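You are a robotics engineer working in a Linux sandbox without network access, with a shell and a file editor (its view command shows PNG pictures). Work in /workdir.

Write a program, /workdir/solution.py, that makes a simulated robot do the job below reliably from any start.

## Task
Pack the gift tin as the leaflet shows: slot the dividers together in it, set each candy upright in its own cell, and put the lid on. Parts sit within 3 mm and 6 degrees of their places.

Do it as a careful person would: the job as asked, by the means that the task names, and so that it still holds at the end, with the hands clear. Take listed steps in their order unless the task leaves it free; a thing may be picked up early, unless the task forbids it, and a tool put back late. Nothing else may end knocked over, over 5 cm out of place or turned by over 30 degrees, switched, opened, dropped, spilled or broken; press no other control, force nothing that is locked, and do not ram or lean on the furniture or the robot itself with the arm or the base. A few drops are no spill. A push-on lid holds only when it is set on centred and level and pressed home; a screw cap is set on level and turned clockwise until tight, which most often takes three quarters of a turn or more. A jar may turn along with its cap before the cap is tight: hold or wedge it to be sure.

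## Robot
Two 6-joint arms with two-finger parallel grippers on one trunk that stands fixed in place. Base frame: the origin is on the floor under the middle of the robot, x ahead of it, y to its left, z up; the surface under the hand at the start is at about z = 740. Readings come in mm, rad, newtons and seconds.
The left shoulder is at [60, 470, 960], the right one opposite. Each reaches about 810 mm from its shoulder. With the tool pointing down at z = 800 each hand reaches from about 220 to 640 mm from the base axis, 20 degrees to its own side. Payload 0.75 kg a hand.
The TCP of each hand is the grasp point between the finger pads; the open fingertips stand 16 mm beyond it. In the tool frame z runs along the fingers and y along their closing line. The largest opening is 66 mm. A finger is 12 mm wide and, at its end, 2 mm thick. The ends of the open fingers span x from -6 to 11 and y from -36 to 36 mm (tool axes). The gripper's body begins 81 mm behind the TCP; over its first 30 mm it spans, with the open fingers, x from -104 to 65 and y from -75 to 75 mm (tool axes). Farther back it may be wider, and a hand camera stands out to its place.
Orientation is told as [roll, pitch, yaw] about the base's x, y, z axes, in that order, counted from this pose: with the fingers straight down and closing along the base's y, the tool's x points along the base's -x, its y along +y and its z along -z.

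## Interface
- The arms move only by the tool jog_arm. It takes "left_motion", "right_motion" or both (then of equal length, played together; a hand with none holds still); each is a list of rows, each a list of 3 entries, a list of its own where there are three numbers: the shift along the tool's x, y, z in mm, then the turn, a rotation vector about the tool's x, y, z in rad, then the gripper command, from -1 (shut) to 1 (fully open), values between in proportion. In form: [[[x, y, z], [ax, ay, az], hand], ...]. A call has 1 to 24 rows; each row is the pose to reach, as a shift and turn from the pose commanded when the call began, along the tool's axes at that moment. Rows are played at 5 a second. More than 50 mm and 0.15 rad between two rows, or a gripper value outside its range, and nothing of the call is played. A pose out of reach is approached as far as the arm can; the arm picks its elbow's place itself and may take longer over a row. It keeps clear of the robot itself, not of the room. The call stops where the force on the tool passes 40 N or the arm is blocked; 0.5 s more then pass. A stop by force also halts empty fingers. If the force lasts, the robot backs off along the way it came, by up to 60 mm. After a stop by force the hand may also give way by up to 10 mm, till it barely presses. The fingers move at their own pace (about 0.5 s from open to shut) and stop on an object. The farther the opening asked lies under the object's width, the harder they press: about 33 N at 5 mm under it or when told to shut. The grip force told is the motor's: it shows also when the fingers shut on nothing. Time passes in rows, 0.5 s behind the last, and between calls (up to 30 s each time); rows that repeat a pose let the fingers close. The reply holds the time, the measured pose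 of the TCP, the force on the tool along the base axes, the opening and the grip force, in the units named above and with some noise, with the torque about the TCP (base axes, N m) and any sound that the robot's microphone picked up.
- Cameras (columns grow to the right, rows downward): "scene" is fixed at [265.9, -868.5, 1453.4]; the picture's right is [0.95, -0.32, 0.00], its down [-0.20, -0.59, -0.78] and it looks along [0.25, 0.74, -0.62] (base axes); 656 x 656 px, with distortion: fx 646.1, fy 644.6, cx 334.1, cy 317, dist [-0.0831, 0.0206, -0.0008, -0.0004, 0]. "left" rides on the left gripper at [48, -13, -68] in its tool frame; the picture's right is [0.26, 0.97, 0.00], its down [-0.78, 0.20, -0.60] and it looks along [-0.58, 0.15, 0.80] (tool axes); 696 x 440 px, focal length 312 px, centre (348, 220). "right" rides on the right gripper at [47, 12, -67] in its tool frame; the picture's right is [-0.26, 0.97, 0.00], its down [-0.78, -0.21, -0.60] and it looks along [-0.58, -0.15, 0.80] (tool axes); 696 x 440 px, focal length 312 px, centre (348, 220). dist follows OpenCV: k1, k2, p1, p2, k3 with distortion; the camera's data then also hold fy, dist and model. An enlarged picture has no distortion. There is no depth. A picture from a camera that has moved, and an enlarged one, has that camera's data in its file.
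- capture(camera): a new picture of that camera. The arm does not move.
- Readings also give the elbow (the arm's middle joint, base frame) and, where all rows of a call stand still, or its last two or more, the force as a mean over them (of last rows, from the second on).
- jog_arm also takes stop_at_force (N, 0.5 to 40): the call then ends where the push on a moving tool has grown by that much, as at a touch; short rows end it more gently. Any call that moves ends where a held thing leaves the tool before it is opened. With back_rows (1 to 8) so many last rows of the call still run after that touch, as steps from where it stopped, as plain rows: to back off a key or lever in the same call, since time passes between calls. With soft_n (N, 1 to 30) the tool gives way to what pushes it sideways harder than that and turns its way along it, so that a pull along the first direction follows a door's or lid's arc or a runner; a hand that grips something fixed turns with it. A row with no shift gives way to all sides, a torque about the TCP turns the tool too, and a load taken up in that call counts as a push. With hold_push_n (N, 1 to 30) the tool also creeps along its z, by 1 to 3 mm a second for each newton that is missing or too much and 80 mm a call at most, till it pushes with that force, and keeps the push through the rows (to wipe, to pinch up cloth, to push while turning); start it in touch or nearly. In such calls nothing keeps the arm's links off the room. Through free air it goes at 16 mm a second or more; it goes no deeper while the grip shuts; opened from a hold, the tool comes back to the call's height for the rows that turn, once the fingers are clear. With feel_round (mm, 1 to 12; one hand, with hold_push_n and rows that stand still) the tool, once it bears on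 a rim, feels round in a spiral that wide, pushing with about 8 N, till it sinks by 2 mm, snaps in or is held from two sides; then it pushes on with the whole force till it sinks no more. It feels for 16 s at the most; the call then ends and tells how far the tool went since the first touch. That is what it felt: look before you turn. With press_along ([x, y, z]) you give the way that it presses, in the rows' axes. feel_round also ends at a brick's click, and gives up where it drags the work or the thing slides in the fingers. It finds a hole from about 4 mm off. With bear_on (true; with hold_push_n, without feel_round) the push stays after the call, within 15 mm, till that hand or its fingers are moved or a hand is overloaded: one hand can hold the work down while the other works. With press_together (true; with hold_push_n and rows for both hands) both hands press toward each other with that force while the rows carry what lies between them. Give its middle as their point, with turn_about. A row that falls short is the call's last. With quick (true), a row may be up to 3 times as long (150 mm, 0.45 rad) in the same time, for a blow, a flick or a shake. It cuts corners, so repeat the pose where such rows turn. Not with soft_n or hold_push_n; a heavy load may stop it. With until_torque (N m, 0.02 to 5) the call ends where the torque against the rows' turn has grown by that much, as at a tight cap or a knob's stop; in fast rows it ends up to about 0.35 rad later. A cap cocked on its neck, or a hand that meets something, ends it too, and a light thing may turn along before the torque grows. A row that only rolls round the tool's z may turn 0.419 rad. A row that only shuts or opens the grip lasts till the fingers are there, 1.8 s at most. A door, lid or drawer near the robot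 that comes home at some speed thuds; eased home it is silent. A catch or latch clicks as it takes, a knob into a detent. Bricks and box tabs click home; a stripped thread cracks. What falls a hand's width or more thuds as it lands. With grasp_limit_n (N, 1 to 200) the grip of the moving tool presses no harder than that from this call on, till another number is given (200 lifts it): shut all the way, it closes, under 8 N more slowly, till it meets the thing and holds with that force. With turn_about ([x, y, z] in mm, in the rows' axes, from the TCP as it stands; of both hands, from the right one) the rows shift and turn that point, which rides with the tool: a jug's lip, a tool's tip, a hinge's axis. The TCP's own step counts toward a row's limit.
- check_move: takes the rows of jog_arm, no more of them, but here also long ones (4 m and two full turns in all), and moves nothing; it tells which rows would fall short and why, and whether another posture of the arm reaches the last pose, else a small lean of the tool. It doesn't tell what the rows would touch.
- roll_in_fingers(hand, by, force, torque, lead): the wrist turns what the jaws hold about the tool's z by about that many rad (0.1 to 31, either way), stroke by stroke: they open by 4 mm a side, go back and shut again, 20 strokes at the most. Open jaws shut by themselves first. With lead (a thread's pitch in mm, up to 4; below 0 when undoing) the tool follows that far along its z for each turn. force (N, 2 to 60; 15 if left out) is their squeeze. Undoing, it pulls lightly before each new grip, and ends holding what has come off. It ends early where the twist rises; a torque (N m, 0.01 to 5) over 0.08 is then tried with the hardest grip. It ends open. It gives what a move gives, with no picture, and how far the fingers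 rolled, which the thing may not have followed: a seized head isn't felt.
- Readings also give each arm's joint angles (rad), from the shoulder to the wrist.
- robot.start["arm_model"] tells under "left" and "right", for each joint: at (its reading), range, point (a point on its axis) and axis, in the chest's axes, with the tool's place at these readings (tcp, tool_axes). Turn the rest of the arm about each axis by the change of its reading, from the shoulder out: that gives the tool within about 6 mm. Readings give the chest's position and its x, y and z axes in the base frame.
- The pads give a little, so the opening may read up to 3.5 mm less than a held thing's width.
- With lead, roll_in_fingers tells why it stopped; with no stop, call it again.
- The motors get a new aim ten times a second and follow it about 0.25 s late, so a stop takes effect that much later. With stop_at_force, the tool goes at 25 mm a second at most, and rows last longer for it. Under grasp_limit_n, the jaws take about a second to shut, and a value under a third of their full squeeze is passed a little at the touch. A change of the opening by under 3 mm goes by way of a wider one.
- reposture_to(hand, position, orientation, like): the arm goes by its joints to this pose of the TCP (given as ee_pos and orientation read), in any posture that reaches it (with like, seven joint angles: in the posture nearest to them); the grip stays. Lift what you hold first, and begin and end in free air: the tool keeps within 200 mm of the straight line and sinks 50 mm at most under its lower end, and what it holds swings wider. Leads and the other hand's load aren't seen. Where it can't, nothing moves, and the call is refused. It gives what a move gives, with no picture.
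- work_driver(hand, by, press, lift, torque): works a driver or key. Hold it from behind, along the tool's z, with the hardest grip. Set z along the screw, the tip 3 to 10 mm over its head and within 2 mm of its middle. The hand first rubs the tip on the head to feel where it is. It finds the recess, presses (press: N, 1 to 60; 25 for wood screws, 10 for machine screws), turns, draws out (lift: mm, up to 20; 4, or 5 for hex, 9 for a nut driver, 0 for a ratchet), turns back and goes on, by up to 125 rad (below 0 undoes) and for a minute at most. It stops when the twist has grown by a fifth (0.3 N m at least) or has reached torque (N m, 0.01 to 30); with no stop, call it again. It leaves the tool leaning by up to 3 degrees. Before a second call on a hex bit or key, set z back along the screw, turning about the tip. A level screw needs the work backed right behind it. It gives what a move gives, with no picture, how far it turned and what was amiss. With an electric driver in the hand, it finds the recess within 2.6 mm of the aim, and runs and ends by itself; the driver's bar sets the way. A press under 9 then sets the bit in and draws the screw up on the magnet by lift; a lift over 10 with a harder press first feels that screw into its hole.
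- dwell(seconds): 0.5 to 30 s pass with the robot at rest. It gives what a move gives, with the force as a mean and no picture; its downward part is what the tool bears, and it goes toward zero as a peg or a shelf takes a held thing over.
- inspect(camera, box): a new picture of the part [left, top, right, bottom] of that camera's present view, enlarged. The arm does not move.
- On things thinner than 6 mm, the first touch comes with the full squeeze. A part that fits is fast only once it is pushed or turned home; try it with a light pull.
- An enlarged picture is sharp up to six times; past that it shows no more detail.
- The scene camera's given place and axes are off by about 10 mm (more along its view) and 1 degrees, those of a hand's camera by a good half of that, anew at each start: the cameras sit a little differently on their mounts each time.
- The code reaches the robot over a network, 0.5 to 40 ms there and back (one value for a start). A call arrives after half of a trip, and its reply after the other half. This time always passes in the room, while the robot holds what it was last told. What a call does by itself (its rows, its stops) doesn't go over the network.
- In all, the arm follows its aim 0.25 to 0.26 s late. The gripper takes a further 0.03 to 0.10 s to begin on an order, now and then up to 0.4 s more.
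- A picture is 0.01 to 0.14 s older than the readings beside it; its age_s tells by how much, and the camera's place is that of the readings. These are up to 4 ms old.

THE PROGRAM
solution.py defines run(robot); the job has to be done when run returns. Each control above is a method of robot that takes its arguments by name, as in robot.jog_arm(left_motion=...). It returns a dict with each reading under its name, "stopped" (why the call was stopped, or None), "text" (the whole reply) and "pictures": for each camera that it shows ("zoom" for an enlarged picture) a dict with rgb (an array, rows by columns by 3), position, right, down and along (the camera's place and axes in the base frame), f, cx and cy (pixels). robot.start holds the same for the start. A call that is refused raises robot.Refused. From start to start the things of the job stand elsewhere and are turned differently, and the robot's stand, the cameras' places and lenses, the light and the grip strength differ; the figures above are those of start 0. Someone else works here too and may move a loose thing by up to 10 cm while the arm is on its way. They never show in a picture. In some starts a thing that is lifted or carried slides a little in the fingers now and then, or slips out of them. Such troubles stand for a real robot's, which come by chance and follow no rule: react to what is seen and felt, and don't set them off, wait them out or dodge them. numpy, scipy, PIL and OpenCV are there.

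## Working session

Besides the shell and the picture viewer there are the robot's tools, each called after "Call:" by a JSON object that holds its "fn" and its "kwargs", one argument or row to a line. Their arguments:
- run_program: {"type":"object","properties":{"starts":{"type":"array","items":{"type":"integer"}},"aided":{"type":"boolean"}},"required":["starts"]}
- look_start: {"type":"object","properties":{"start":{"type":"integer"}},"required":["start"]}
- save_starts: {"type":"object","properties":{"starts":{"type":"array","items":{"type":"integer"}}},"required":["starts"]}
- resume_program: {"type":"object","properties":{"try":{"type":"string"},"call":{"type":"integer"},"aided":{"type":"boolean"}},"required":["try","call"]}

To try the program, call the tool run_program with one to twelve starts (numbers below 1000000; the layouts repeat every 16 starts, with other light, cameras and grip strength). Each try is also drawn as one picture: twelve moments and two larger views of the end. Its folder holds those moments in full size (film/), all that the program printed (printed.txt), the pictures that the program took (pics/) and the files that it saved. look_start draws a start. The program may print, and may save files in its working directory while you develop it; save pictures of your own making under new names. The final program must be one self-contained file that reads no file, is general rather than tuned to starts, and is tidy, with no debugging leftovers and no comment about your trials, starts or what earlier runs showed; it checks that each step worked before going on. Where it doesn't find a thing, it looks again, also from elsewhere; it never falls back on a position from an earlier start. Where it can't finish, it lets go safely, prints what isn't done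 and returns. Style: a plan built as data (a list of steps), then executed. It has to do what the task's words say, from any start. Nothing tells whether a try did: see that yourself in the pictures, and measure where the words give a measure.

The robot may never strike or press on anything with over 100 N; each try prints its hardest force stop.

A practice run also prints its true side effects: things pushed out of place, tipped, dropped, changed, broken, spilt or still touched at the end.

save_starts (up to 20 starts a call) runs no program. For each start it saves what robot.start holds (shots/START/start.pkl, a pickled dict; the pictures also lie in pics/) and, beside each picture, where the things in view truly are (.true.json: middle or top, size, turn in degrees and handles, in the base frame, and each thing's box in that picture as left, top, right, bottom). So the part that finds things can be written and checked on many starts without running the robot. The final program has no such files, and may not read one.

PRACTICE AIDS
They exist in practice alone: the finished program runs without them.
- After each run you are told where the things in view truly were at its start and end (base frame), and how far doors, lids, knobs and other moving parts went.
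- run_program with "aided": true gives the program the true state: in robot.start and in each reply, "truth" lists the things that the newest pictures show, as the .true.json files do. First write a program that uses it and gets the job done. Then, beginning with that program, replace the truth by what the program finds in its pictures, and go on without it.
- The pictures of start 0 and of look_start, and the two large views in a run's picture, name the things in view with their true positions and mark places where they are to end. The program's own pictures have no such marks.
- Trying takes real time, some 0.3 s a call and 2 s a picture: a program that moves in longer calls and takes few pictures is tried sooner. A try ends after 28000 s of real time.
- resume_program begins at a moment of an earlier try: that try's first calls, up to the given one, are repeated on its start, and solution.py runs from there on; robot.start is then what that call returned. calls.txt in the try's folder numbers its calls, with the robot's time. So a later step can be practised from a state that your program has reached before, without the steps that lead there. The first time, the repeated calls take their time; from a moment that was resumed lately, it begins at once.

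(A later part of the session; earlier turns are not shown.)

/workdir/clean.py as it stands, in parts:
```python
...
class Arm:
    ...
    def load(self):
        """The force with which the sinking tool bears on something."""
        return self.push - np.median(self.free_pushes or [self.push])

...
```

```bash
cd /workdir && cat src/p8_job.py; cat notes.sh; cat ds.py; cat tmp/v1.py; cat tmp/collect.py; cat place.py
```

```text
# ----------------------------------------------------------------------------------- the job

# Where successive attempts aim, in mm from the measured place.
SIDESTEPS = ((0, 0), (0, 0), (0, 1.5), (0, -1.5), (4, 0), (-4, 0), (0, 3), (0, -3))
LID_SIDESTEPS = ((0, 0), (0, 0), (2, 0), (-2, 0), (0, 2), (0, -2), (2, 2), (-2, -2), (2, -2), (-2, 2))


class Packer(Workcell):

    def locate(self, transfer):
        """Measure a part for its grip, and stand over it with open fingers."""
        arm, part, before = transfer.arm, transfer.part, transfer.part.pose
        large = part.kind in DIVIDER_LENGTH or part.kind == 'lid'
        self.park(self.other(arm))
        if large:
            arm.opening = FULL_OPENING
            seen = self.sight(part, self.overview(arm, before @ transfer.grip, apply(before, part.hull() * (1.1, 1, 1))))
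        arm.opening = approach_opening(part)
        if not large or seen:
            self.travel(arm, raised(part.pose @ transfer.grip, HANDLING[part.kind].hover))
        if not (seen if large else self.sight(part, arm.look())):
            raise Trouble(f'the {part.kind} is not where it was')
        if part.packed and part.kind in CANDIES:
            measured = part.pose
            self.move_tin(frame(measured[:3, 3] - before[:3, 3]) @ self.tin.pose)
            part.pose = measured

    def pick(self, transfer):
        arm, part, handling = transfer.arm, transfer.part, HANDLING[transfer.part.kind]
        self.locate(transfer)
        grip = part.pose @ transfer.grip
        arm.poise(grip, handling.hover, 0.7 * DEG)
        if not arm.glide(grip) and arm.tool[2, 3] > grip[2, 3] + 3:
            raise Trouble(f'the fingers met something on the way to the {part.kind}')
        before = arm.tool
        arm.set_opening(0, grasp_limit_n=handling.squeeze)
        LOG('   gripped', part.kind, arm.width, twist(inv(grip) @ before) * (1, 1, 1, 57, 57, 57), twist(inv(before) @ arm.tool)[:3])
        if not holds(arm, part):
            raise Trouble(f'the {part.kind} is not in the fingers')
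        transfer.origin, transfer.grip = copy.copy(part), centred(inv(part.pose) @ arm.tool, part.kind)
        part.place, self.held = None, transfer
        arm.rise(45 if self.tin.margin(part.pose[:3, 3]) < 0 and part is not self.tin else 25)

    def release(self):
        held, self.held = self.held, None
        held.part.pose, held.part.place = levelled(held.arm.tool @ inv(held.grip), held.goal[2, 3]), held.place
        LOG('   put', held.part.kind, twist(inv(held.goal) @ held.arm.tool @ inv(held.grip)) * (1, 1, 1, 57, 57, 57), held.arm.load)
        if held.arm.load > 1.5 and (held.part.kind not in CANDIES or held.place is None):
            held.arm.shift((0, 0, min(held.arm.load, 20)))
        held.arm.set_opening(HANDLING[held.part.kind].release)
        held.arm.rise(50)

    def destination(self):
        """The tool pose that brings the held part to its goal."""
        if self.held.place is not None:
            self.held.goal = self.tin.pose @ self.held.place
        return self.held.goal @ self.held.grip

    def set_down(self, attempt=0):
        """Stand the held part on the table or the tray."""
        arm, final = self.held.arm, self.destination()
        self.travel(arm, raised(final, 24))
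        arm.poise(final, 24, 0.7 * DEG)
        arm.glide(raised(final, -3), 2.5)
        if arm.tool[2, 3] > final[2, 3] + 6:
            raise Trouble(f'the {self.held.part.kind} met something on the way down')

    def set_in_cell(self, attempt):
        """Lower a candy into its cell; one that is only being put right needs no new sight of the tin."""
        arm, rise, afresh = self.held.arm, TIN_HEIGHT + 10, attempt > 0 or not self.held.origin.packed
        if afresh:
            self.behold_tin(arm, self.destination())
        self.travel(arm, raised(self.destination(), rise))
        if self.held.grip[2, 0] > -0.1:
            self.sight_held()
        if afresh:
            before = self.tin.pose
            self.sight_tin(arm.look(), 0.5)
            LOG('   hover', twist(inv(before @ self.held.place) @ self.tin.pose @ self.held.place) * (1, 1, 1, 57, 57, 57))
        final = self.destination()
        arm.poise(final, rise, 0.7 * DEG)
        arm.glide(raised(final, 2.5), 2.5)
        if arm.tool[2, 3] > final[2, 3] + 6:
            raise Trouble(f'the {self.held.part.kind} met something on the way down')
        arm.trim(final, 0.5, onward=False)

    def astray(self, goal):
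        """How far the ends of the held divider lie to the side of a goal."""
        offset = twist(inv(goal) @ self.held.arm.tool @ inv(self.held.grip))
        return abs(offset[1]) + abs(offset[5]) * (TIN[0] if self.held.part.kind == 'long divider' else CELL[1] / 2)

    def lower_askew(self, final, height, force):
        """Take the held divider down past the rim, turned so that its ends clear the walls.

        Returns the roll, in degrees, that turns it square again.
        """
        arm, rise = self.held.arm, TIN_HEIGHT + 26
        self.travel(arm, raised(final, rise))
        arm.poise(final, rise, 0.4 * DEG)
        arm.glide(raised(final, TIN_HEIGHT + 13))
        ENDS(self, 'rim')
        error, roll = gap(final, arm.tool)[5] / DEG, -math.copysign(22, arm.q[5])
        arm.shift((0, 0, 0), (roll, roll))
        arm.glide(raised(final, height), force)
        return -roll - error

    def level_divider(self):
        """Press the held divider on what is under it, so that it lies level in the fingers again."""
        arm, final = self.held.arm, self.destination()
        ground = 0 if self.held.part.kind == 'long divider' else DIVIDER_HEIGHT
        self.lower_askew(final, ground - 8, 5)
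        ENDS(self, 'levelled')
        arm.rise(50)

    def slot_in(self, attempt):
        """Lower a divider askew past the rim, then square into its slots; each attempt aims anew."""
        arm = self.held.arm
        if attempt % 2:
            self.level_divider()
        self.behold_tin(arm, self.destination())
        self.destination()
        aim = self.held.goal @ frame((*SIDESTEPS[attempt % len(SIDESTEPS)], 0))
        final = aim @ self.held.grip
        arm.shift((0, 0, 0), [self.lower_askew(final, TIN_HEIGHT - 7, 3)] * 2)
        ENDS(self, 'inside')
        arm.glide(raised(final, 22))
        ENDS(self, 'gate')
        along = (inv(aim) @ arm.tool @ inv(self.held.grip))[0, 3]
        arm.trim(aim @ frame((along, 0, 0)) @ self.held.grip)
        ENDS(self, 'trimmed')
        if self.astray(aim) > 2.2:
            raise Trouble('the divider is off its slots')
        if not arm.glide(raised(final, 11), 2.2, 2):
            ENDS(self, 'caught')
            arm.shift((0, 0, 0), 1.5 * np.array([1, 1, -1, -1, 0, 0]))
            ENDS(self, 'wiggled')
        arm.glide(raised(final, -3), 5)
        ENDS(self, 'touch')
        if arm.tool[2, 3] > final[2, 3] + 5.5:
            raise Trouble('the divider does not go in')
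        arm.glide(raised(final, -5), 7)
        ENDS(self, 'home')
        self.sight_tin(arm.look(), 1)
        self.destination()
        ENDS(self, 'seen')
        if self.astray(self.held.goal) > 3.5:
            raise Trouble('the divider went past its slots')

    def press_on(self, attempt):
        """Set the lid on the tin, which is seen through its window, and press it home."""
        arm, rise = self.held.arm, 36
        self.sight_held()
        self.behold_tin(arm, self.destination())
        self.travel(arm, raised(self.destination(), rise))
        self.sight_held()
        before = self.tin.pose
        self.sight_tin(arm.look(), 0.5)
        LOG('   hover', twist(inv(before) @ self.tin.pose) * (1, 1, 1, 57, 57, 57))
        final = frame((*LID_SIDESTEPS[attempt % len(LID_SIDESTEPS)], 0)) @ self.destination()
        arm.poise(final, rise, 0.4 * DEG)
        arm.glide(raised(final, 16))
        arm.trim(final)
        LIDLOG(self, 'trimmed')
        arm.glide(raised(final, -4), 5, 3)
        LIDLOG(self, 'touch')
        if arm.tool[2, 3] > final[2, 3] + 2:
            arm.shift((0, 0, 0), 2 * np.array([1, 1, -1, -1, 0, 0]))
            arm.glide(raised(final, -4), 7, 2)
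            LIDLOG(self, 'wiggled')
        self.sight_held()
        LIDLOG(self, 'seen')
        offset = self.offset(self.held.part, self.held.place)
        if offset[2] > 4 or norm(offset[3:5]) > 2.5 * DEG:
            raise Trouble('the lid rests on the rim')
        arm.glide(raised(final, -20), 15)
        LIDLOG(self, 'pressed')

    def carry_out(self, transfer):
        if transfer is None:
            raise Trouble('no grip reaches both places')
        kind = transfer.part.kind
        LOG('transfer', transfer.arm.side, kind, transfer.part.pose[:2, 3], '->', transfer.goal[:2, 3], 'lean', round(-math.degrees(math.asin(transfer.grip[2, 0]))), transfer.arm.joints(transfer.goal @ transfer.grip))
        self.pick(transfer)
        lower = (self.set_down if transfer.place is None else self.set_in_cell if kind in CANDIES
                 else self.press_on if kind == 'lid' else self.slot_in)
        for attempt in range(12):
            try:
                lower(attempt)
                return self.release()
            except Trouble as trouble:
                LOG('TROUBLE', trouble)
                if not self.held or not holds(transfer.arm, transfer.part):
                    raise
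                transfer.arm.rise(50)
                if isinstance(trouble, TinMissing):
                    self.calibrate(self.other(transfer.arm), 2)
        raise Trouble(f'the {kind} cannot be set down')

    def bring_tin(self):
        """Take the tin to where both arms reach into it."""
        station = stations(self.tin, self.arms, self.parts)[0]
        if station is self.tin.pose:
            return
        for candy in in_the_way(station, self.parts):
            self.carry_out(plan_restaging(self.arms, candy, [], self.parts, [Part('tin', station)]))
        self.carry_out(plan_transfer(self.arms, self.tin, [station], self.parts))
        for arm in self.arms:
            self.calibrate(arm, 5)

    def check(self, transfer):
        """Measure a part that has just been packed."""
        arm, part = transfer.arm, transfer.part
        if part.kind != 'lid':
            self.audit(arm, [part])
        elif not self.sight(part, self.overview(arm, part.pose @ transfer.grip, apply(part.pose, part.hull()))):
            self.parts.remove(part)
            raise Trouble('the lid is not on the tin')
        HOOK('packed', self, transfer)

    def fill(self, kind, place):
        """See to it that a part of this kind sits at a place in the tin."""
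        for attempt in range(8):
            there = [part for part in self.contents() if part.kind == kind and apart(part.place, place) < 1]
            if there and self.sits(there[0], strict=attempt < 4):
                return
            if not there + self.loose(kind):
                raise Trouble(f'no {kind} is in sight')
            goals = turned(kind, self.tin.pose @ place)
            transfer = plan_packing(self.arms, there or self.loose(kind), goals, self.parts)
            if transfer and apart(transfer.goal, goals[0]) < 1:
                transfer.place = inv(self.tin.pose) @ transfer.goal
            self.carry_out(transfer)
            if transfer.part.packed:
                self.check(transfer)
        raise Trouble(f'the {kind} does not stay at its place')

    def pack(self, kind, column, row):
        self.fill(kind, flat(column * CELL[0], row * CELL[1], TIN_FLOOR, 90 * DEG * (kind == 'short divider')))

    def review(self):
        """Measure all the candies in the tin once more."""
        self.audit(self.right, [part for part in self.contents() if part.kind in CANDIES])

    def close(self):
        self.fill('lid', frame((0, 0, LID_SEAT)))

    def clear_hands(self):
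        """Stand whatever is held back where it came from, and lift both hands away, open."""
        held = self.held
        if held and holds(held.arm, held.part):
            held.goal, held.place = held.origin.pose, None
            self.travel(held.arm, raised(self.destination(), 50))
            held.arm.poise(self.destination(), 50, 0.7 * DEG)
            held.arm.glide(raised(self.destination(), -3))
            self.release()
        self.held = None
        for arm in self.arms:
            if arm.opening == 0:
                arm.set_opening(arm.width + 6)
            if arm.tool[2, 3] < TABLE + 100:
                arm.rise(50)
        for arm in self.arms:
            self.park(arm)
            arm.set_opening(FULL_OPENING)

    def recover(self):
        """Let go, and look at the whole table afresh."""
        self.clear_hands()
        if self.surveyed:
            for arm in self.arms:
                arm.anchor()
            self.calibrate(self.nearest_arms(self.tin.pose)[0], 2)
            self.take_stock(self.scan())


DIVIDER_STEPS = [('pack', 'long divider', 0, 0.5), ('pack', 'long divider', 0, -0.5),
                 ('pack', 'short divider', 0.5, 0), ('pack', 'short divider', -0.5, 0)]
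CANDY_STEPS = [('pack', 'praline', -1, 1), ('pack', 'praline', -1, 0),
               ('pack', 'praline', 1, 0), ('pack', 'praline', 1, -1),
               ('pack', 'chocolate', 1, 1), ('pack', 'chocolate', -1, -1),
               ('pack', 'divinity', 0, 1), ('pack', 'divinity', 0, -1),
               ('pack', 'truffle', 0, 0)]

# The candies' steps come twice: the second round puts right any that a neighbour has disturbed.
PLAN = [('survey',), ('bring_tin',), *DIVIDER_STEPS, *CANDY_STEPS,
        ('review',), *CANDY_STEPS, ('close',), ('clear_hands',)]


def run(robot):
    packer = Packer(robot)
    for action, *arguments in PLAN:
        getattr(packer, action)(*arguments)
#!/bin/bash
# notes.sh RUNPREFIX [from-pattern]
for d in /workdir/runs/$1*; do echo "## $(basename $d)"; grep -v '~' $d/notes.txt | sed -n "/${2:-.}/,\$p" | sed 's/  */ /g'; done
import sys; sys.path.insert(0,'/workdir')
from fits import *
import pickle,glob
np.set_printoptions(precision=2,suppress=True,linewidth=170)
S=load('/workdir/clean.py'); K=np.array([1,1,1,57.3,57.3,57.3])
def V(d):
    v=S.View.__new__(S.View); v.__dict__.update(d); return v
def data(pat='0*'):
    for f in sorted(glob.glob('/workdir/data/'+pat+'.pkl')):
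        o,s=pickle.load(open(f,'rb')); yield os.path.basename(f)[:-4],o,s
def crop(im,v,p,r=30,size=174):
    c=v.pixels(p[None])[0]; h=r*v.f/v.depth(p[None])[0]; M=np.array([[size/2/h,0,size/2-c[0]*size/2/h],[0,size/2/h,size/2-c[1]*size/2/h]])
    return cv2.warpAffine(im,M,(size,size),flags=cv2.INTER_CUBIC)
def label(im,t):
    im=np.ascontiguousarray(im); cv2.putText(im,t,(2,12),0,0.42,(255,255,0),1,cv2.LINE_AA); return im
import sys; sys.path.insert(0,'/workdir')
from ds import *
ims=[]
for run,call in [a.split(':') for a in sys.argv[1:]]:
    for n,o,s in data('*start'+run):
        for e in o:
            if e['call']==int(call):
                v=V(e['view']); k=e['kind']
                ol=S.lid_outline if k=='lid' else S.tin_outline if k=='tin' else S.candy_outline(k) if k in S.CANDIES else S.divider_outline(k)
                ims.append(label(show(S,v,ol,e['pose']),f'{run} {call} {k}'))
                print(run,call,k,e['guess'][:3,3],[(t['name'],t['centre']) for t in e['truth'] if np.linalg.norm(np.array(t['centre'][:2])-e['guess'][:2,3])<120])
mont(ims,2)
"""replay runs with the code they ran with; pickle all final fits with views (uint8) and truth"""
import sys; sys.path.insert(0,'/workdir')
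from fits import *
import pickle,glob
for d in sorted(glob.glob('/workdir/runs/'+sys.argv[2]+'_*'))[int(sys.argv[3])::2]:
    S=load(sys.argv[1]); out=[]; L=pickle.load(open(d+'/log.pkl','rb'))
    def pk(v): 
        s=dict(v.__dict__); s['rgb']=v.rgb.astype(np.uint8); return s
    last={}
    of=S.fit
    def fit(views,g,o,*a,**k):
        r=of(views,g,o,*a,**k); last['v']=views; return r
    S.fit=fit
    oF=S.FIT
    def FIT(w,s,g):
        import inspect; fr=inspect.stack()[1].frame.f_locals; P=fr['self']
        part=fr.get('part')
        out.append(dict(what=w,call=S.REC.n,view=pk(last['v'][0]),guess=g,pose=s.pose,matched=s.matched,insight=s.in_sight,truth=S.REC.truth,kind=part.kind if part else 'tin',packed=bool(part and part.packed),doubt=fr.get('doubt'),
          tin=P.tin.pose,parts=[(p.kind,p.pose,p.place) for p in P.parts],held=P.held and P.held.part.kind))
    S.FIT=FIT
    oi=S.identify
    def ident(view,guess,reach):
        k,r=oi(view,guess,reach)
        if reach==12: out.append(dict(what="confirm",call=S.REC.n,view=pk(view),guess=guess,pose=r.pose,matched=r.matched,insight=r.in_sight,truth=S.REC.truth,kind=k,packed=False,doubt=None,tin=None,parts=[],held=None))
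        return k,r
    S.identify=ident
    shots=[]; ofp=S.Workcell.find_parts
    def fp(self,sh):
        ofp(self,sh); T={}
        for n,k,r in L[max(0,S.REC.n-56):S.REC.n+1]:
            for t in r.get('truth') or []: T[(t['name'],tuple(np.round(t['centre'])))]=t
        shots.append(dict(call=S.REC.n,views=[pk(v) for a,v in sh],truth=list(T.values()),parts=[(p.kind,p.pose,p.place) for p in self.parts]))
    S.Workcell.find_parts=fp
    fk=Fake(d,10**9); os.chdir('/workdir/tmp')
    try:
        with contextlib.redirect_stdout(io.StringIO()): S.run(fk)
    except Done: pass
    os.makedirs('/workdir/data',exist_ok=True); pickle.dump((out,shots),open('/workdir/data/'+os.path.basename(d)+'.pkl','wb')); print(os.path.basename(d),len(out),len(shots),fk.i,len(L),flush=True)
import glob,re,sys,numpy as np
rows=[]
for d in sorted(glob.glob('/workdir/runs/'+sys.argv[1]+'_*')):
    cur=None
    for l in open(d+'/notes.txt'):
        l=l.replace('[',' ').replace(']',' '); w=l.split()
        if '==' in w and 'pack' in w: cell=(float(w[-2]),float(w[-1]))
        if len(w)>2 and w[1]=='transfer': cur=dict(run=d[-2:],arm=w[2][0],kind=w[3],lean=int(w[w.index('lean')+1]),q3=float(w[w.index('lean')+4]),call=int(w[0]))
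        if cur is None or len(w)<3: continue
        if w[1]=='put' : cur['put']=np.array(w[-7:],float)
        if w[1]=='hover': cur['hover']=np.array(w[-6:],float)
        if w[1]=='fit' and w[2]=='held': cur['held']=np.array(w[-6:],float)
        if w[1]=='~trim': cur['n']=cur.get('n',-1)+1; cur['trim']=np.array(w[2:8],float)
        if w[1]=='TRUE' and cur['kind'] in('praline','chocolate','divinity','truffle') and 'put' in cur and 'true' not in cur:
            for m in re.finditer(r'(\w+) +(-?\d) +(-?\d) \((\S+) (\S+) z(\S+) y(\S+) t(\S+)\)',l):
                if (float(m[2]),float(m[3]))==cell and m[1] not in('long','shor'): cur['true']=np.array(m.groups()[3:],float); cur['cell']=cell; rows.append(cur)
        if w[1]=='sits' and 'true' in cur and 'sits' not in cur: cur['sits']=np.array(w[-6:],float)
np.set_printoptions(precision=1,suppress=True,linewidth=200)
e=np.array([np.hypot(*r['true'][:2]) for r in rows]); print(len(e),'true err: rms %.2f'%np.sqrt((e**2).mean()),'pct',np.percentile(e,[50,80,90,95,100]),'put rms %.2f'%np.sqrt(np.mean([r['put'][0]**2+r['put'][1]**2 for r in rows])),'trim steps',np.bincount([max(0,r.get('n',0)) for r in rows]))
for r,x in zip(rows,e):
    s=r.get('sits')
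    if x>2.2 or (r['kind']!='truffle' and abs(r['true'][3])>3) or (s is not None and np.hypot(*s[:2])>2): print(r['run'],r['call'],r['arm'],r['kind'][:4],r['cell'],'lean',r['lean'],'q3',r['q3'],'true',r['true'][[0,1,3]],'sits',s[[0,1,5]] if s is not None else '','put',r['put'][[0,1,2,6]],'held',r.get('held',np.zeros(6))[:2],'hov',r.get('hover',np.zeros(6))[:3])
```

```bash
cd /workdir && cat > tmp/t41.py <<'E'
import pickle,sys,numpy as np
np.set_printoptions(precision=1,suppress=True,linewidth=200)
L=pickle.load(open('/workdir/runs/'+sys.argv[1]+'/log.pkl','rb'))
a,b=int(sys.argv[2]),int(sys.argv[3]); key=sys.argv[4]
for i in range(a,b):
    n,k,r=L[i]
    s='left' if 'left_motion' in k or k.get('camera')=='left' else 'right'
    T=[(t['name'][:6],t['centre'],t.get('yaw'),t.get('tilt')) for t in r.get('truth') or [] if any(x in t['name'] for x in key.split(','))]
    print(i,n,s[0],r.get(s+'_ee_pos'),r.get(s+'_wrist_force'),r.get(s+'_gripper_width'),T)
E
python tmp/t41.py 033_start41 244 305 long,tin; sed -n '/^\[2[45][0-9]\]/,/^\[305\]/p' runs/033_start41/notes.txt | sed 's/  */ /g' | head -90
```

```text
244 jog_arm l [404.3, 224.8, 791.7] [0.5, 0.0, 2.1] 16.3 [('gift t', [366.0, -6.0, 761.0], -16.0, 0), ('long d', [396.0, 224.0, 756.0], -6.0, 0), ('long d', [359.0, -33.0, 753.0], 164.0, 0)]
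245 jog_arm l [404.5, 225.2, 785.6] [-0.6, 0.2, 2.2] 16.3 [('gift t', [366.0, -6.0, 761.0], -16.0, 0), ('long d', [396.0, 224.0, 756.0], -6.0, 0), ('long d', [359.0, -33.0, 753.0], 164.0, 0)]
246 jog_arm l [405.0, 225.7, 784.1] [0.7, -0.5, 1.9] 16.3 [('gift t', [366.0, -6.0, 761.0], -16.0, 0), ('long d', [396.0, 224.0, 756.0], -6.0, 0), ('long d', [359.0, -33.0, 753.0], 164.0, 0)]
247 jog_arm l [404.7, 226.4, 780.9] [0.3, -1.1, 2.4] 16.3 [('gift t', [366.0, -6.0, 761.0], -16.0, 0), ('long d', [396.0, 224.0, 756.0], -6.0, 0), ('long d', [359.0, -33.0, 753.0], 164.0, 0)]
248 jog_arm l [404.5, 226.7, 778.3] [-0.6, 0.4, 1.4] 16.3 [('gift t', [366.0, -6.0, 761.0], -16.0, 0), ('long d', [396.0, 224.0, 756.0], -6.0, 0), ('long d', [359.0, -33.0, 753.0], 164.0, 0)]
249 jog_arm l [404.5, 226.8, 778.2] [0.1, 0.6, 5.5] 0.6 [('gift t', [366.0, -6.0, 761.0], -16.0, 0), ('long d', [396.0, 224.0, 756.0], -6.0, 1), ('long d', [359.0, -33.0, 753.0], 164.0, 0)]
250 jog_arm l [404.5, 226.0, 801.9] [1.2, 0.2, -2.2] 0.6 [('gift t', [366.0, -6.0, 761.0], -16.0, 0), ('long d', [397.0, 224.0, 779.0], -6.0, 0), ('long d', [359.0, -33.0, 753.0], 164.0, 0)]
251 jog_arm l [443.0, 37.5, 843.5] [-7.1, 7.5, 0.4] 0.6 [('gift t', [366.0, -6.0, 761.0], -16.0, 0), ('long d', [455.0, 37.0, 819.0], -162.0, 1), ('long d', [359.0, -33.0, 753.0], 164.0, 0)]
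252 jog_arm l [429.4, 5.7, 852.8] [-4.5, 5.3, -0.2] 0.6 [('gift t', [366.0, -6.0, 761.0], -16.0, 0), ('long d', [441.0, -1.0, 828.0], 165.0, 1), ('long d', [359.0, -33.0, 753.0], 164.0, 0)]
253 capture l None None None [('gift t', [366.0, -6.0, 761.0], -16.0, 0), ('long d', [441.0, -1.0, 828.0], 165.0, 1), ('long d', [359.0, -33.0, 753.0], 164.0, 0)]
254 jog_arm l [369.0, 21.8, 843.3] [6.0, -7.2, -1.3] 0.6 [('gift t', [366.0, -6.0, 761.0], -16.0, 0), ('long d', [381.0, 15.0, 818.0], 164.0, 0), ('long d', [359.0, -33.0, 753.0], 164.0, 0)]
255 jog_arm l [370.9, 21.9, 843.5] [2.5, -1.3, 0.9] 0.6 [('gift t', [366.0, -6.0, 761.0], -16.0, 0), ('long d', [383.0, 15.0, 819.0], 164.0, 1), ('long d', [359.0, -33.0, 753.0], 164.0, 0)]
256 jog_arm l [370.2, 22.0, 838.9] [1.1, -1.5, 1.6] 0.6 [('gift t', [366.0, -6.0, 761.0], -16.0, 0), ('long d', [383.0, 15.0, 814.0], 164.0, 1), ('long d', [359.0, -33.0, 753.0], 164.0, 0)]
257 jog_arm l [369.9, 22.2, 833.9] [-0.5, 0.3, 1.2] 0.6 [('gift t', [366.0, -6.0, 761.0], -16.0, 0), ('long d', [382.0, 16.0, 809.0], 164.0, 1), ('long d', [359.0, -33.0, 753.0], 164.0, 0)]
258 jog_arm l [369.8, 22.5, 832.5] [2.1, -1.4, 2.3] 0.6 [('gift t', [366.0, -6.0, 761.0], -16.0, 0), ('long d', [382.0, 16.0, 808.0], 164.0, 1), ('long d', [359.0, -33.0, 753.0], 164.0, 0)]
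259 jog_arm l [369.7, 22.4, 830.3] [-0.3, -0.4, 2.4] 0.6 [('gift t', [366.0, -6.0, 761.0], -16.0, 0), ('long d', [382.0, 16.0, 806.0], 164.0, 1), ('long d', [359.0, -33.0, 753.0], 164.0, 0)]
260 jog_arm l [368.6, 22.1, 829.1] [-2.1, 0.7, 1.6] 0.6 [('gift t', [366.0, -6.0, 761.0], -16.0, 0), ('long d', [381.0, 19.0, 804.0], -175.0, 0), ('long d', [359.0, -33.0, 753.0], 164.0, 0)]
261 jog_arm l [368.7, 22.4, 825.5] [1.0, -1.8, 1.9] 0.6 [('gift t', [366.0, -6.0, 761.0], -16.0, 0), ('long d', [381.0, 19.0, 800.0], -175.0, 0), ('long d', [359.0, -33.0, 753.0], 164.0, 0)]
262 jog_arm l [368.4, 23.5, 822.1] [-1.5, 1.0, 1.6] 0.6 [('gift t', [366.0, -6.0, 761.0], -16.0, 0), ('long d', [381.0, 20.0, 797.0], -175.0, 0), ('long d', [359.0, -33.0, 753.0], 164.0, 0)]
263 jog_arm l [369.3, 22.6, 818.6] [1.1, -0.6, 1.3] 0.6 [('gift t', [366.0, -6.0, 761.0], -16.0, 0), ('long d', [381.0, 20.0, 794.0], -174.0, 0), ('long d', [359.0, -33.0, 753.0], 164.0, 0)]
264 jog_arm l [370.3, 22.3, 816.4] [-0.4, -0.7, 3.6] 0.6 [('gift t', [366.0, -6.0, 761.0], -16.0, 0), ('long d', [382.0, 19.0, 791.0], -174.0, 0), ('long d', [359.0, -33.0, 753.0], 164.0, 0)]
265 jog_arm l [370.8, 21.9, 816.0] [0.4, -2.0, 4.5] 0.6 [('gift t', [366.0, -6.0, 761.0], -16.0, 0), ('long d', [383.0, 19.0, 791.0], -174.0, 1), ('long d', [359.0, -33.0, 753.0], 164.0, 0)]
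266 jog_arm l [370.5, 22.0, 814.3] [-1.6, 0.1, 3.3] 0.6 [('gift t', [366.0, -7.0, 761.0], -16.0, 0), ('long d', [383.0, 19.0, 790.0], -174.0, 2), ('long d', [359.0, -33.0, 753.0], 164.0, 0)]
267 jog_arm l [370.7, 22.1, 812.7] [-0.5, 0.5, 4.0] 0.6 [('gift t', [366.0, -7.0, 761.0], -16.0, 0), ('long d', [383.0, 19.0, 788.0], -174.0, 3), ('long d', [359.0, -33.0, 753.0], 164.0, 0)]
268 jog_arm l [370.6, 22.1, 812.1] [-1.3, -0.7, 4.5] 0.7 [('gift t', [366.0, -7.0, 761.0], -16.0, 0), ('long d', [383.0, 19.0, 787.0], -174.0, 3), ('long d', [359.0, -33.0, 753.0], 164.0, 0)]
269 jog_arm l [370.9, 21.8, 810.9] [0.7, -0.6, 4.0] 0.7 [('gift t', [366.0, -7.0, 761.0], -16.0, 0), ('long d', [383.0, 19.0, 787.0], -174.0, 4), ('long d', [359.0, -33.0, 753.0], 164.0, 0)]
270 jog_arm l [371.4, 23.8, 807.5] [-0.2, -0.2, 2.9] 0.6 [('gift t', [366.0, -7.0, 761.0], -16.0, 0), ('long d', [383.0, 17.0, 783.0], 165.0, 6), ('long d', [359.0, -33.0, 753.0], 164.0, 0)]
271 jog_arm l [372.1, 23.0, 806.6] [0.2, -0.4, 3.9] 0.7 [('gift t', [367.0, -7.0, 761.0], -16.0, 0), ('long d', [384.0, 16.0, 783.0], 165.0, 7), ('long d', [359.0, -33.0, 753.0], 164.0, 0)]
272 jog_arm l [372.2, 22.7, 805.3] [0.3, -0.1, 3.1] 0.7 [('gift t', [367.0, -7.0, 761.0], -16.0, 0), ('long d', [384.0, 16.0, 781.0], 165.0, 8), ('long d', [359.0, -33.0, 753.0], 164.0, 0)]
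273 jog_arm l [371.9, 22.6, 803.1] [0.7, -0.4, 3.7] 0.7 [('gift t', [367.0, -7.0, 761.0], -16.0, 0), ('long d', [384.0, 16.0, 780.0], 165.0, 9), ('long d', [359.0, -33.0, 753.0], 164.0, 0)]
274 jog_arm l [372.1, 22.6, 802.4] [1.2, 0.1, 4.4] 0.7 [('gift t', [367.0, -7.0, 761.0], -16.0, 0), ('long d', [384.0, 16.0, 779.0], 165.0, 10), ('long d', [359.0, -33.0, 753.0], 164.0, 0)]
275 jog_arm l [371.7, 22.9, 800.4] [2.5, -1.5, 4.8] 0.6 [('gift t', [367.0, -7.0, 761.0], -16.0, 0), ('long d', [384.0, 16.0, 777.0], 164.0, 11), ('long d', [359.0, -33.0, 753.0], 164.0, 0)]
276 jog_arm l [371.4, 22.6, 799.1] [1.1, -1.0, 4.5] 0.7 [('gift t', [367.0, -7.0, 761.0], -16.0, 0), ('long d', [384.0, 16.0, 776.0], 165.0, 12), ('long d', [359.0, -33.0, 753.0], 164.0, 0)]
277 jog_arm l [370.5, 22.4, 798.6] [0.5, 0.2, 4.1] 0.6 [('gift t', [367.0, -7.0, 761.0], -16.0, 0), ('long d', [383.0, 16.0, 775.0], 165.0, 12), ('long d', [359.0, -33.0, 753.0], 164.0, 0)]
278 jog_arm l [370.2, 23.1, 796.5] [-1.3, 1.9, 3.5] 0.6 [('gift t', [366.0, -7.0, 761.0], -16.0, 0), ('long d', [383.0, 16.0, 774.0], 164.0, 13), ('long d', [359.0, -33.0, 753.0], 164.0, 0)]
279 jog_arm l [370.3, 22.9, 795.9] [0.4, -0.2, 4.6] 0.6 [('gift t', [366.0, -7.0, 761.0], -16.0, 0), ('long d', [383.0, 16.0, 773.0], 164.0, 14), ('long d', [359.0, -33.0, 753.0], 164.0, 0)]
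280 jog_arm l [370.2, 22.9, 795.8] [0.7, 0.3, 9.7] 0.6 [('gift t', [366.0, -7.0, 761.0], -16.0, 0), ('long d', [383.0, 16.0, 773.0], 164.0, 14), ('long d', [359.0, -33.0, 753.0], 164.0, 0)]
281 jog_arm l [369.1, 23.7, 844.7] [-0.8, 0.0, -2.6] 0.6 [('gift t', [366.0, -7.0, 761.0], -16.0, 0), ('long d', [382.0, 17.0, 821.0], 164.0, 14), ('long d', [359.0, -33.0, 753.0], 164.0, 0)]
282 jog_arm l [369.7, 23.4, 841.5] [-2.8, 3.7, 0.5] 0.6 [('gift t', [366.0, -7.0, 761.0], -16.0, 0), ('long d', [383.0, 16.0, 818.0], 164.0, 14), ('long d', [359.0, -33.0, 753.0], 164.0, 0)]
283 jog_arm l [370.9, 22.6, 842.8] [-0.2, 0.0, 1.8] 0.6 [('gift t', [366.0, -7.0, 761.0], -16.0, 0), ('long d', [384.0, 16.0, 820.0], 164.0, 14), ('long d', [359.0, -33.0, 753.0], 164.0, 0)]
284 jog_arm l [370.1, 23.0, 837.8] [1.1, -1.6, 1.9] 0.6 [('gift t', [366.0, -7.0, 761.0], -16.0, 0), ('long d', [383.0, 16.0, 815.0], 164.0, 14), ('long d', [359.0, -33.0, 753.0], 164.0, 0)]
285 jog_arm l [370.2, 22.5, 834.6] [1.7, -1.8, 1.3] 0.6 [('gift t', [366.0, -7.0, 761.0], -16.0, 0), ('long d', [384.0, 16.0, 812.0], 164.0, 14), ('long d', [359.0, -33.0, 753.0], 164.0, 0)]
286 jog_arm l [370.3, 22.4, 834.2] [0.6, -0.8, 1.2] 0.6 [('gift t', [366.0, -7.0, 761.0], -16.0, 0), ('long d', [384.0, 15.0, 811.0], 164.0, 14), ('long d', [359.0, -33.0, 753.0], 164.0, 0)]
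287 jog_arm l [369.6, 22.9, 832.0] [-0.2, -1.6, 2.5] 0.6 [('gift t', [366.0, -7.0, 761.0], -16.0, 0), ('long d', [383.0, 16.0, 809.0], 164.0, 14), ('long d', [359.0, -33.0, 753.0], 164.0, 0)]
288 jog_arm l [369.8, 22.8, 829.9] [1.0, -0.4, 2.5] 0.6 [('gift t', [366.0, -7.0, 761.0], -16.0, 0), ('long d', [383.0, 16.0, 807.0], 164.0, 14), ('long d', [359.0, -33.0, 753.0], 164.0, 0)]
289 jog_arm l [368.8, 22.6, 827.1] [-0.1, 0.4, 0.5] 0.6 [('gift t', [366.0, -7.0, 761.0], -16.0, 0), ('long d', [382.0, 20.0, 804.0], -174.0, 13), ('long d', [359.0, -33.0, 753.0], 164.0, 0)]
290 jog_arm l [369.7, 21.7, 824.0] [1.4, -1.3, 2.1] 0.6 [('gift t', [366.0, -7.0, 761.0], -16.0, 0), ('long d', [383.0, 19.0, 801.0], -174.0, 14), ('long d', [359.0, -33.0, 753.0], 164.0, 0)]
291 jog_arm l [369.5, 21.9, 822.2] [0.2, -1.3, 1.6] 0.6 [('gift t', [366.0, -7.0, 761.0], -16.0, 0), ('long d', [383.0, 19.0, 799.0], -174.0, 14), ('long d', [359.0, -33.0, 753.0], 164.0, 0)]
292 jog_arm l [369.7, 22.7, 814.0] [-1.7, 1.9, 2.1] 0.6 [('gift t', [366.0, -7.0, 761.0], -16.0, 0), ('long d', [383.0, 20.0, 791.0], -174.0, 13), ('long d', [359.0, -33.0, 753.0], 164.0, 0)]
293 jog_arm l [370.5, 22.4, 810.6] [1.1, -2.4, 2.0] 0.6 [('gift t', [366.0, -7.0, 761.0], -16.0, 0), ('long d', [384.0, 20.0, 787.0], -174.0, 13), ('long d', [359.0, -33.0, 753.0], 164.0, 0)]
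294 jog_arm l [370.2, 22.9, 808.0] [-0.2, 0.1, 2.5] 0.6 [('gift t', [366.0, -7.0, 761.0], -16.0, 0), ('long d', [383.0, 20.0, 785.0], -174.0, 13), ('long d', [359.0, -33.0, 753.0], 164.0, 0)]
295 jog_arm l [371.3, 22.6, 802.1] [0.3, -2.8, 1.9] 0.6 [('gift t', [366.0, -7.0, 761.0], -16.0, 0), ('long d', [384.0, 20.0, 779.0], -175.0, 13), ('long d', [359.0, -33.0, 753.0], 164.0, 0)]
296 jog_arm l [371.4, 22.6, 796.9] [1.4, -1.8, 2.2] 0.6 [('gift t', [366.0, -7.0, 761.0], -16.0, 0), ('long d', [384.0, 20.0, 774.0], -175.0, 13), ('long d', [359.0, -33.0, 753.0], 164.0, 0)]
297 jog_arm l [371.1, 22.6, 795.2] [1.3, -0.3, 13.3] 0.7 [('gift t', [367.0, -7.0, 761.0], -16.0, 0), ('long d', [384.0, 20.0, 772.0], -175.0, 13), ('long d', [359.0, -33.0, 753.0], 164.0, 0)]
298 jog_arm l [371.4, 21.8, 844.5] [2.2, -2.6, -2.1] 0.6 [('gift t', [367.0, -7.0, 761.0], -16.0, 0), ('long d', [385.0, 19.0, 821.0], -175.0, 13), ('long d', [359.0, -33.0, 753.0], 164.0, 0)]
299 jog_arm l [429.1, 6.1, 852.3] [-8.3, 7.7, 0.2] 0.6 [('gift t', [367.0, -7.0, 761.0], -16.0, 0), ('long d', [441.0, -1.0, 829.0], 164.0, 13), ('long d', [359.0, -33.0, 753.0], 164.0, 0)]
300 capture l None None None [('gift t', [367.0, -7.0, 761.0], -16.0, 0), ('long d', [441.0, -1.0, 829.0], 164.0, 13), ('long d', [359.0, -33.0, 753.0], 164.0, 0)]
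301 jog_arm l [370.4, 22.9, 842.4] [2.5, -3.3, -1.3] 0.6 [('gift t', [367.0, -7.0, 761.0], -16.0, 0), ('long d', [383.0, 16.0, 819.0], 164.0, 13), ('long d', [359.0, -33.0, 753.0], 164.0, 0)]
302 jog_arm l [371.4, 21.0, 842.6] [1.2, -0.3, 1.9] 0.6 [('gift t', [367.0, -7.0, 761.0], -16.0, 0), ('long d', [385.0, 14.0, 820.0], 164.0, 14), ('long d', [359.0, -33.0, 753.0], 164.0, 0)]
303 jog_arm l [370.8, 21.0, 837.9] [1.5, -1.4, 1.7] 0.6 [('gift t', [367.0, -7.0, 761.0], -16.0, 0), ('long d', [384.0, 14.0, 815.0], 164.0, 14), ('long d', [359.0, -33.0, 753.0], 164.0, 0)]
304 jog_arm l [370.4, 21.8, 834.4] [1.2, -0.4, 1.4] 0.6 [('gift t', [367.0, -7.0, 761.0], -16.0, 0), ('long d', [384.0, 15.0, 811.0], 164.0, 14), ('long d', [359.0, -33.0, 753.0], 164.0, 0)]
[240] fit long divider 80 0.91 [ 2.39 0.56 0.22 0. -0. -0.33]
[242] ~aim [-1.14 0.77 -0.18 0.28 0.12 -0.01] 
[242] ~glide [ -1.96 1.33 -24.18 0.28 0.12 -0.01] 1.6
[243] ~glide [ -1.24 1.39 -18.56 0.35 0.19 -0.04] 2.6
[244] ~glide [ 0.39 0.97 -12.9 0.4 0.03 -0.08] 2.1
[245] ~glide [ 0.38 0.66 -6.78 0.31 -0.08 0.21] 2.2
[246] ~glide [-0. 0.2 -5.25 0.43 -0.06 0.24] 1.9
[247] ~glide [ 0.38 -0.47 -2.04 0.33 -0.19 0.27] 2.4
[248] ~glide [ 0.64 -0.74 0.56 0.24 -0.25 0.18] 1.4
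[249] gripped long divider 0.6 [0.72 0.67 0.56 0.26 0.22 0.18] [0.02 0.1 0.1 ]
[253] fit tin 160 0.94 [ 2.17 -0.87 0.62 0.52 0.31 -0.31]
[255] ~aim [-0.74 0.12 -0.36 -0.04 0.31 0.21] 
[255] ~glide [ -1.32 0.93 -13.36 -0.04 0.31 0.21] 0.9
[256] ~glide [-0.54 0.85 -8.73 -0.03 0.28 0.29] 1.6
[257] ~glide [-0.17 0.64 -3.72 -0.15 0.19 0.23] 1.2
[258] ~glide [-0.04 0.37 -2.34 -0.12 0.29 0.33] 2.3
[259] ~glide [ 0.1 0.45 -0.1 -0.14 0.17 0.29] 2.4
[259] rim ends 0.4 1.3 along -0.4 z 58.1 F 0.8
[260] ~glide [ 1.24 0.7 -18.78 0.04 -0.35 -21.26] 1.6
[261] ~glide [ 1.21 0.4 -15.17 0.04 -0.37 -21.2 ] 1.9
[262] ~glide [ 1.55 -0.73 -11.74 -0.14 -0.49 -21.27] 1.6
[263] ~glide [ 0.75 0.18 -8.21 -0.01 -0.51 -21.35] 1.3
[264] ~glide [ -0.17 0.51 -6.01 0.18 -0.42 -21.43] 3.6
[265] ~glide [ -0.64 0.94 -5.62 0.3 -0.32 -21.36] 4.5
[266] ~glide [ -0.3 0.84 -3.91 0.3 -0.33 -21.33] 3.3
[267] ~glide [ -0.47 0.74 -2.31 0.3 -0.34 -21.31] 4.0
[268] ~glide [ -0.35 0.75 -1.7 0.3 -0.34 -21.31] 4.5
[269] ~glide [ -0.6 1.05 -0.48 0.42 -0.36 -21.35] 4.0
[270] inside ends -0.8 -1.1 along -0.9 z 35.1 F 1.3
[270] ~glide [ -1.1 -1. -10.09 -0.05 -0.22 -0.11] 2.9
[271] ~glide [-1.69 -0.12 -9.2 0.34 0.07 -0.04] 3.9
[272] ~glide [-1.76 0.19 -7.89 0.34 0.07 -0.03] 3.1
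[273] ~glide [-1.42 0.29 -5.68 0.35 0.06 -0. ] 3.7
[274] ~glide [-1.56 0.3 -4.96 0.48 0.07 0.02] 4.4
[275] ~touch [-1.11 0.01 -2.95 0.49 0.06 -0.06] 4.8
[275] gate ends 0.2 0.1 along -1.3 z 27.9 F 3.2
[275] ~trim [ 0.14 -0.35 -24.94 0.49 0.06 -0.06] 
[275] trimmed ends 0.2 0.1 along -1.3 z 27.9 F 3.2
[275] ~glide [ -1.11 0.01 -13.95 0.49 0.06 -0.06] 4.8
[276] ~touch [ -0.78 0.34 -12.67 0.53 0.17 -0.03] 4.5
[276] caught ends 0.6 0.5 along -1.1 z 26.7 F 2.9
[277] wiggled ends 1.5 0.5 along -0.3 z 26.2 F 2.5
[277] ~glide [ 0.12 0.55 -26.17 0.5 0.15 -0.3 ] 4.1
[278] ~glide [ 0.38 -0.19 -24.07 0.2 -0.03 -0.08] 3.5
[279] ~glide [ 0.29 0.01 -23.47 0.2 -0.03 -0.08] 4.6
[280] ~touch [ 0.4 0.01 -23.37 0.2 -0.03 -0.08] 9.7
[280] touch ends 0.5 0.3 along 0.3 z 23.4 F 8.1
[280] TROUBLE the divider does not go in
[283] ~aim [-0.72 -0.61 0.38 -0.05 0.2 -0.07] 
[283] ~glide [ -1.3 0.2 -12.62 -0.05 0.2 -0.07] 1.8
[284] ~glide [-0.41 -0.18 -7.6 -0.03 0.18 -0.09] 1.9
[285] ~glide [-0.45 0.33 -4.39 -0.02 0.17 -0.05] 1.3
[286] ~glide [-0.52 0.42 -3.95 0.09 0.14 -0.04] 1.2
[287] ~glide [ 0.23 -0.07 -1.74 0.09 0.12 0.01] 2.5
[288] ~glide [ 0.04 0.04 0.34 -0. 0.15 -0.09] 2.5
[288] rim ends 0.7 0.4 along -0.3 z 57.7 F 1.2
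[289] ~glide [ 1.09 0.17 -59.74 0.04 -0.47 -21.46] 0.5
[290] ~glide [ 0.3 1.13 -56.66 0.31 -0.28 -21.52] 2.1
[291] ~glide [ 0.54 0.94 -54.85 0.31 -0.29 -21.49] 1.6
[292] ~glide [ 0.45 0.09 -46.58 0. -0.53 -21.46] 2.1
[293] ~glide [ -0.26 0.42 -43.19 0.12 -0.44 -21.3 ] 2.0
[294] ~glide [ 0.07 -0.11 -40.56 -0.01 -0.56 -21.27] 2.5
[295] ~glide [ -0.9 0.22 -34.66 0.06 -0.48 -21.26] 1.9
[296] ~glide [ -0.88 0.24 -29.43 0.08 -0.5 -21.31] 2.2
[297] ~touch [ -0.52 0.24 -27.71 0.19 -0.53 -21.22] 13.3
[297] levelled ends 33.1 -31.7 along -0.6 z 22.7 F 12.0
[300] fit tin 164 0.95 [-0.45 -0.07 0.89 0.61 0.28 -0.18]
[302] ~aim [-0.65 0.92 0.86 -0.08 0.11 -0. ] 
[302] ~glide [ -1.23 1.73 -12.14 -0.08 0.11 -0. ] 1.9
[303] ~glide [-0.55 1.75 -7.42 -0.07 0.09 0.07] 1.7
[304] ~glide [-0.08 0.95 -3.9 -0.05 0.07 0.03] 1.4
[305] ~glide [ 0.12 1.07 -2.43 -0.15 0.11 0.05] 1.9
```

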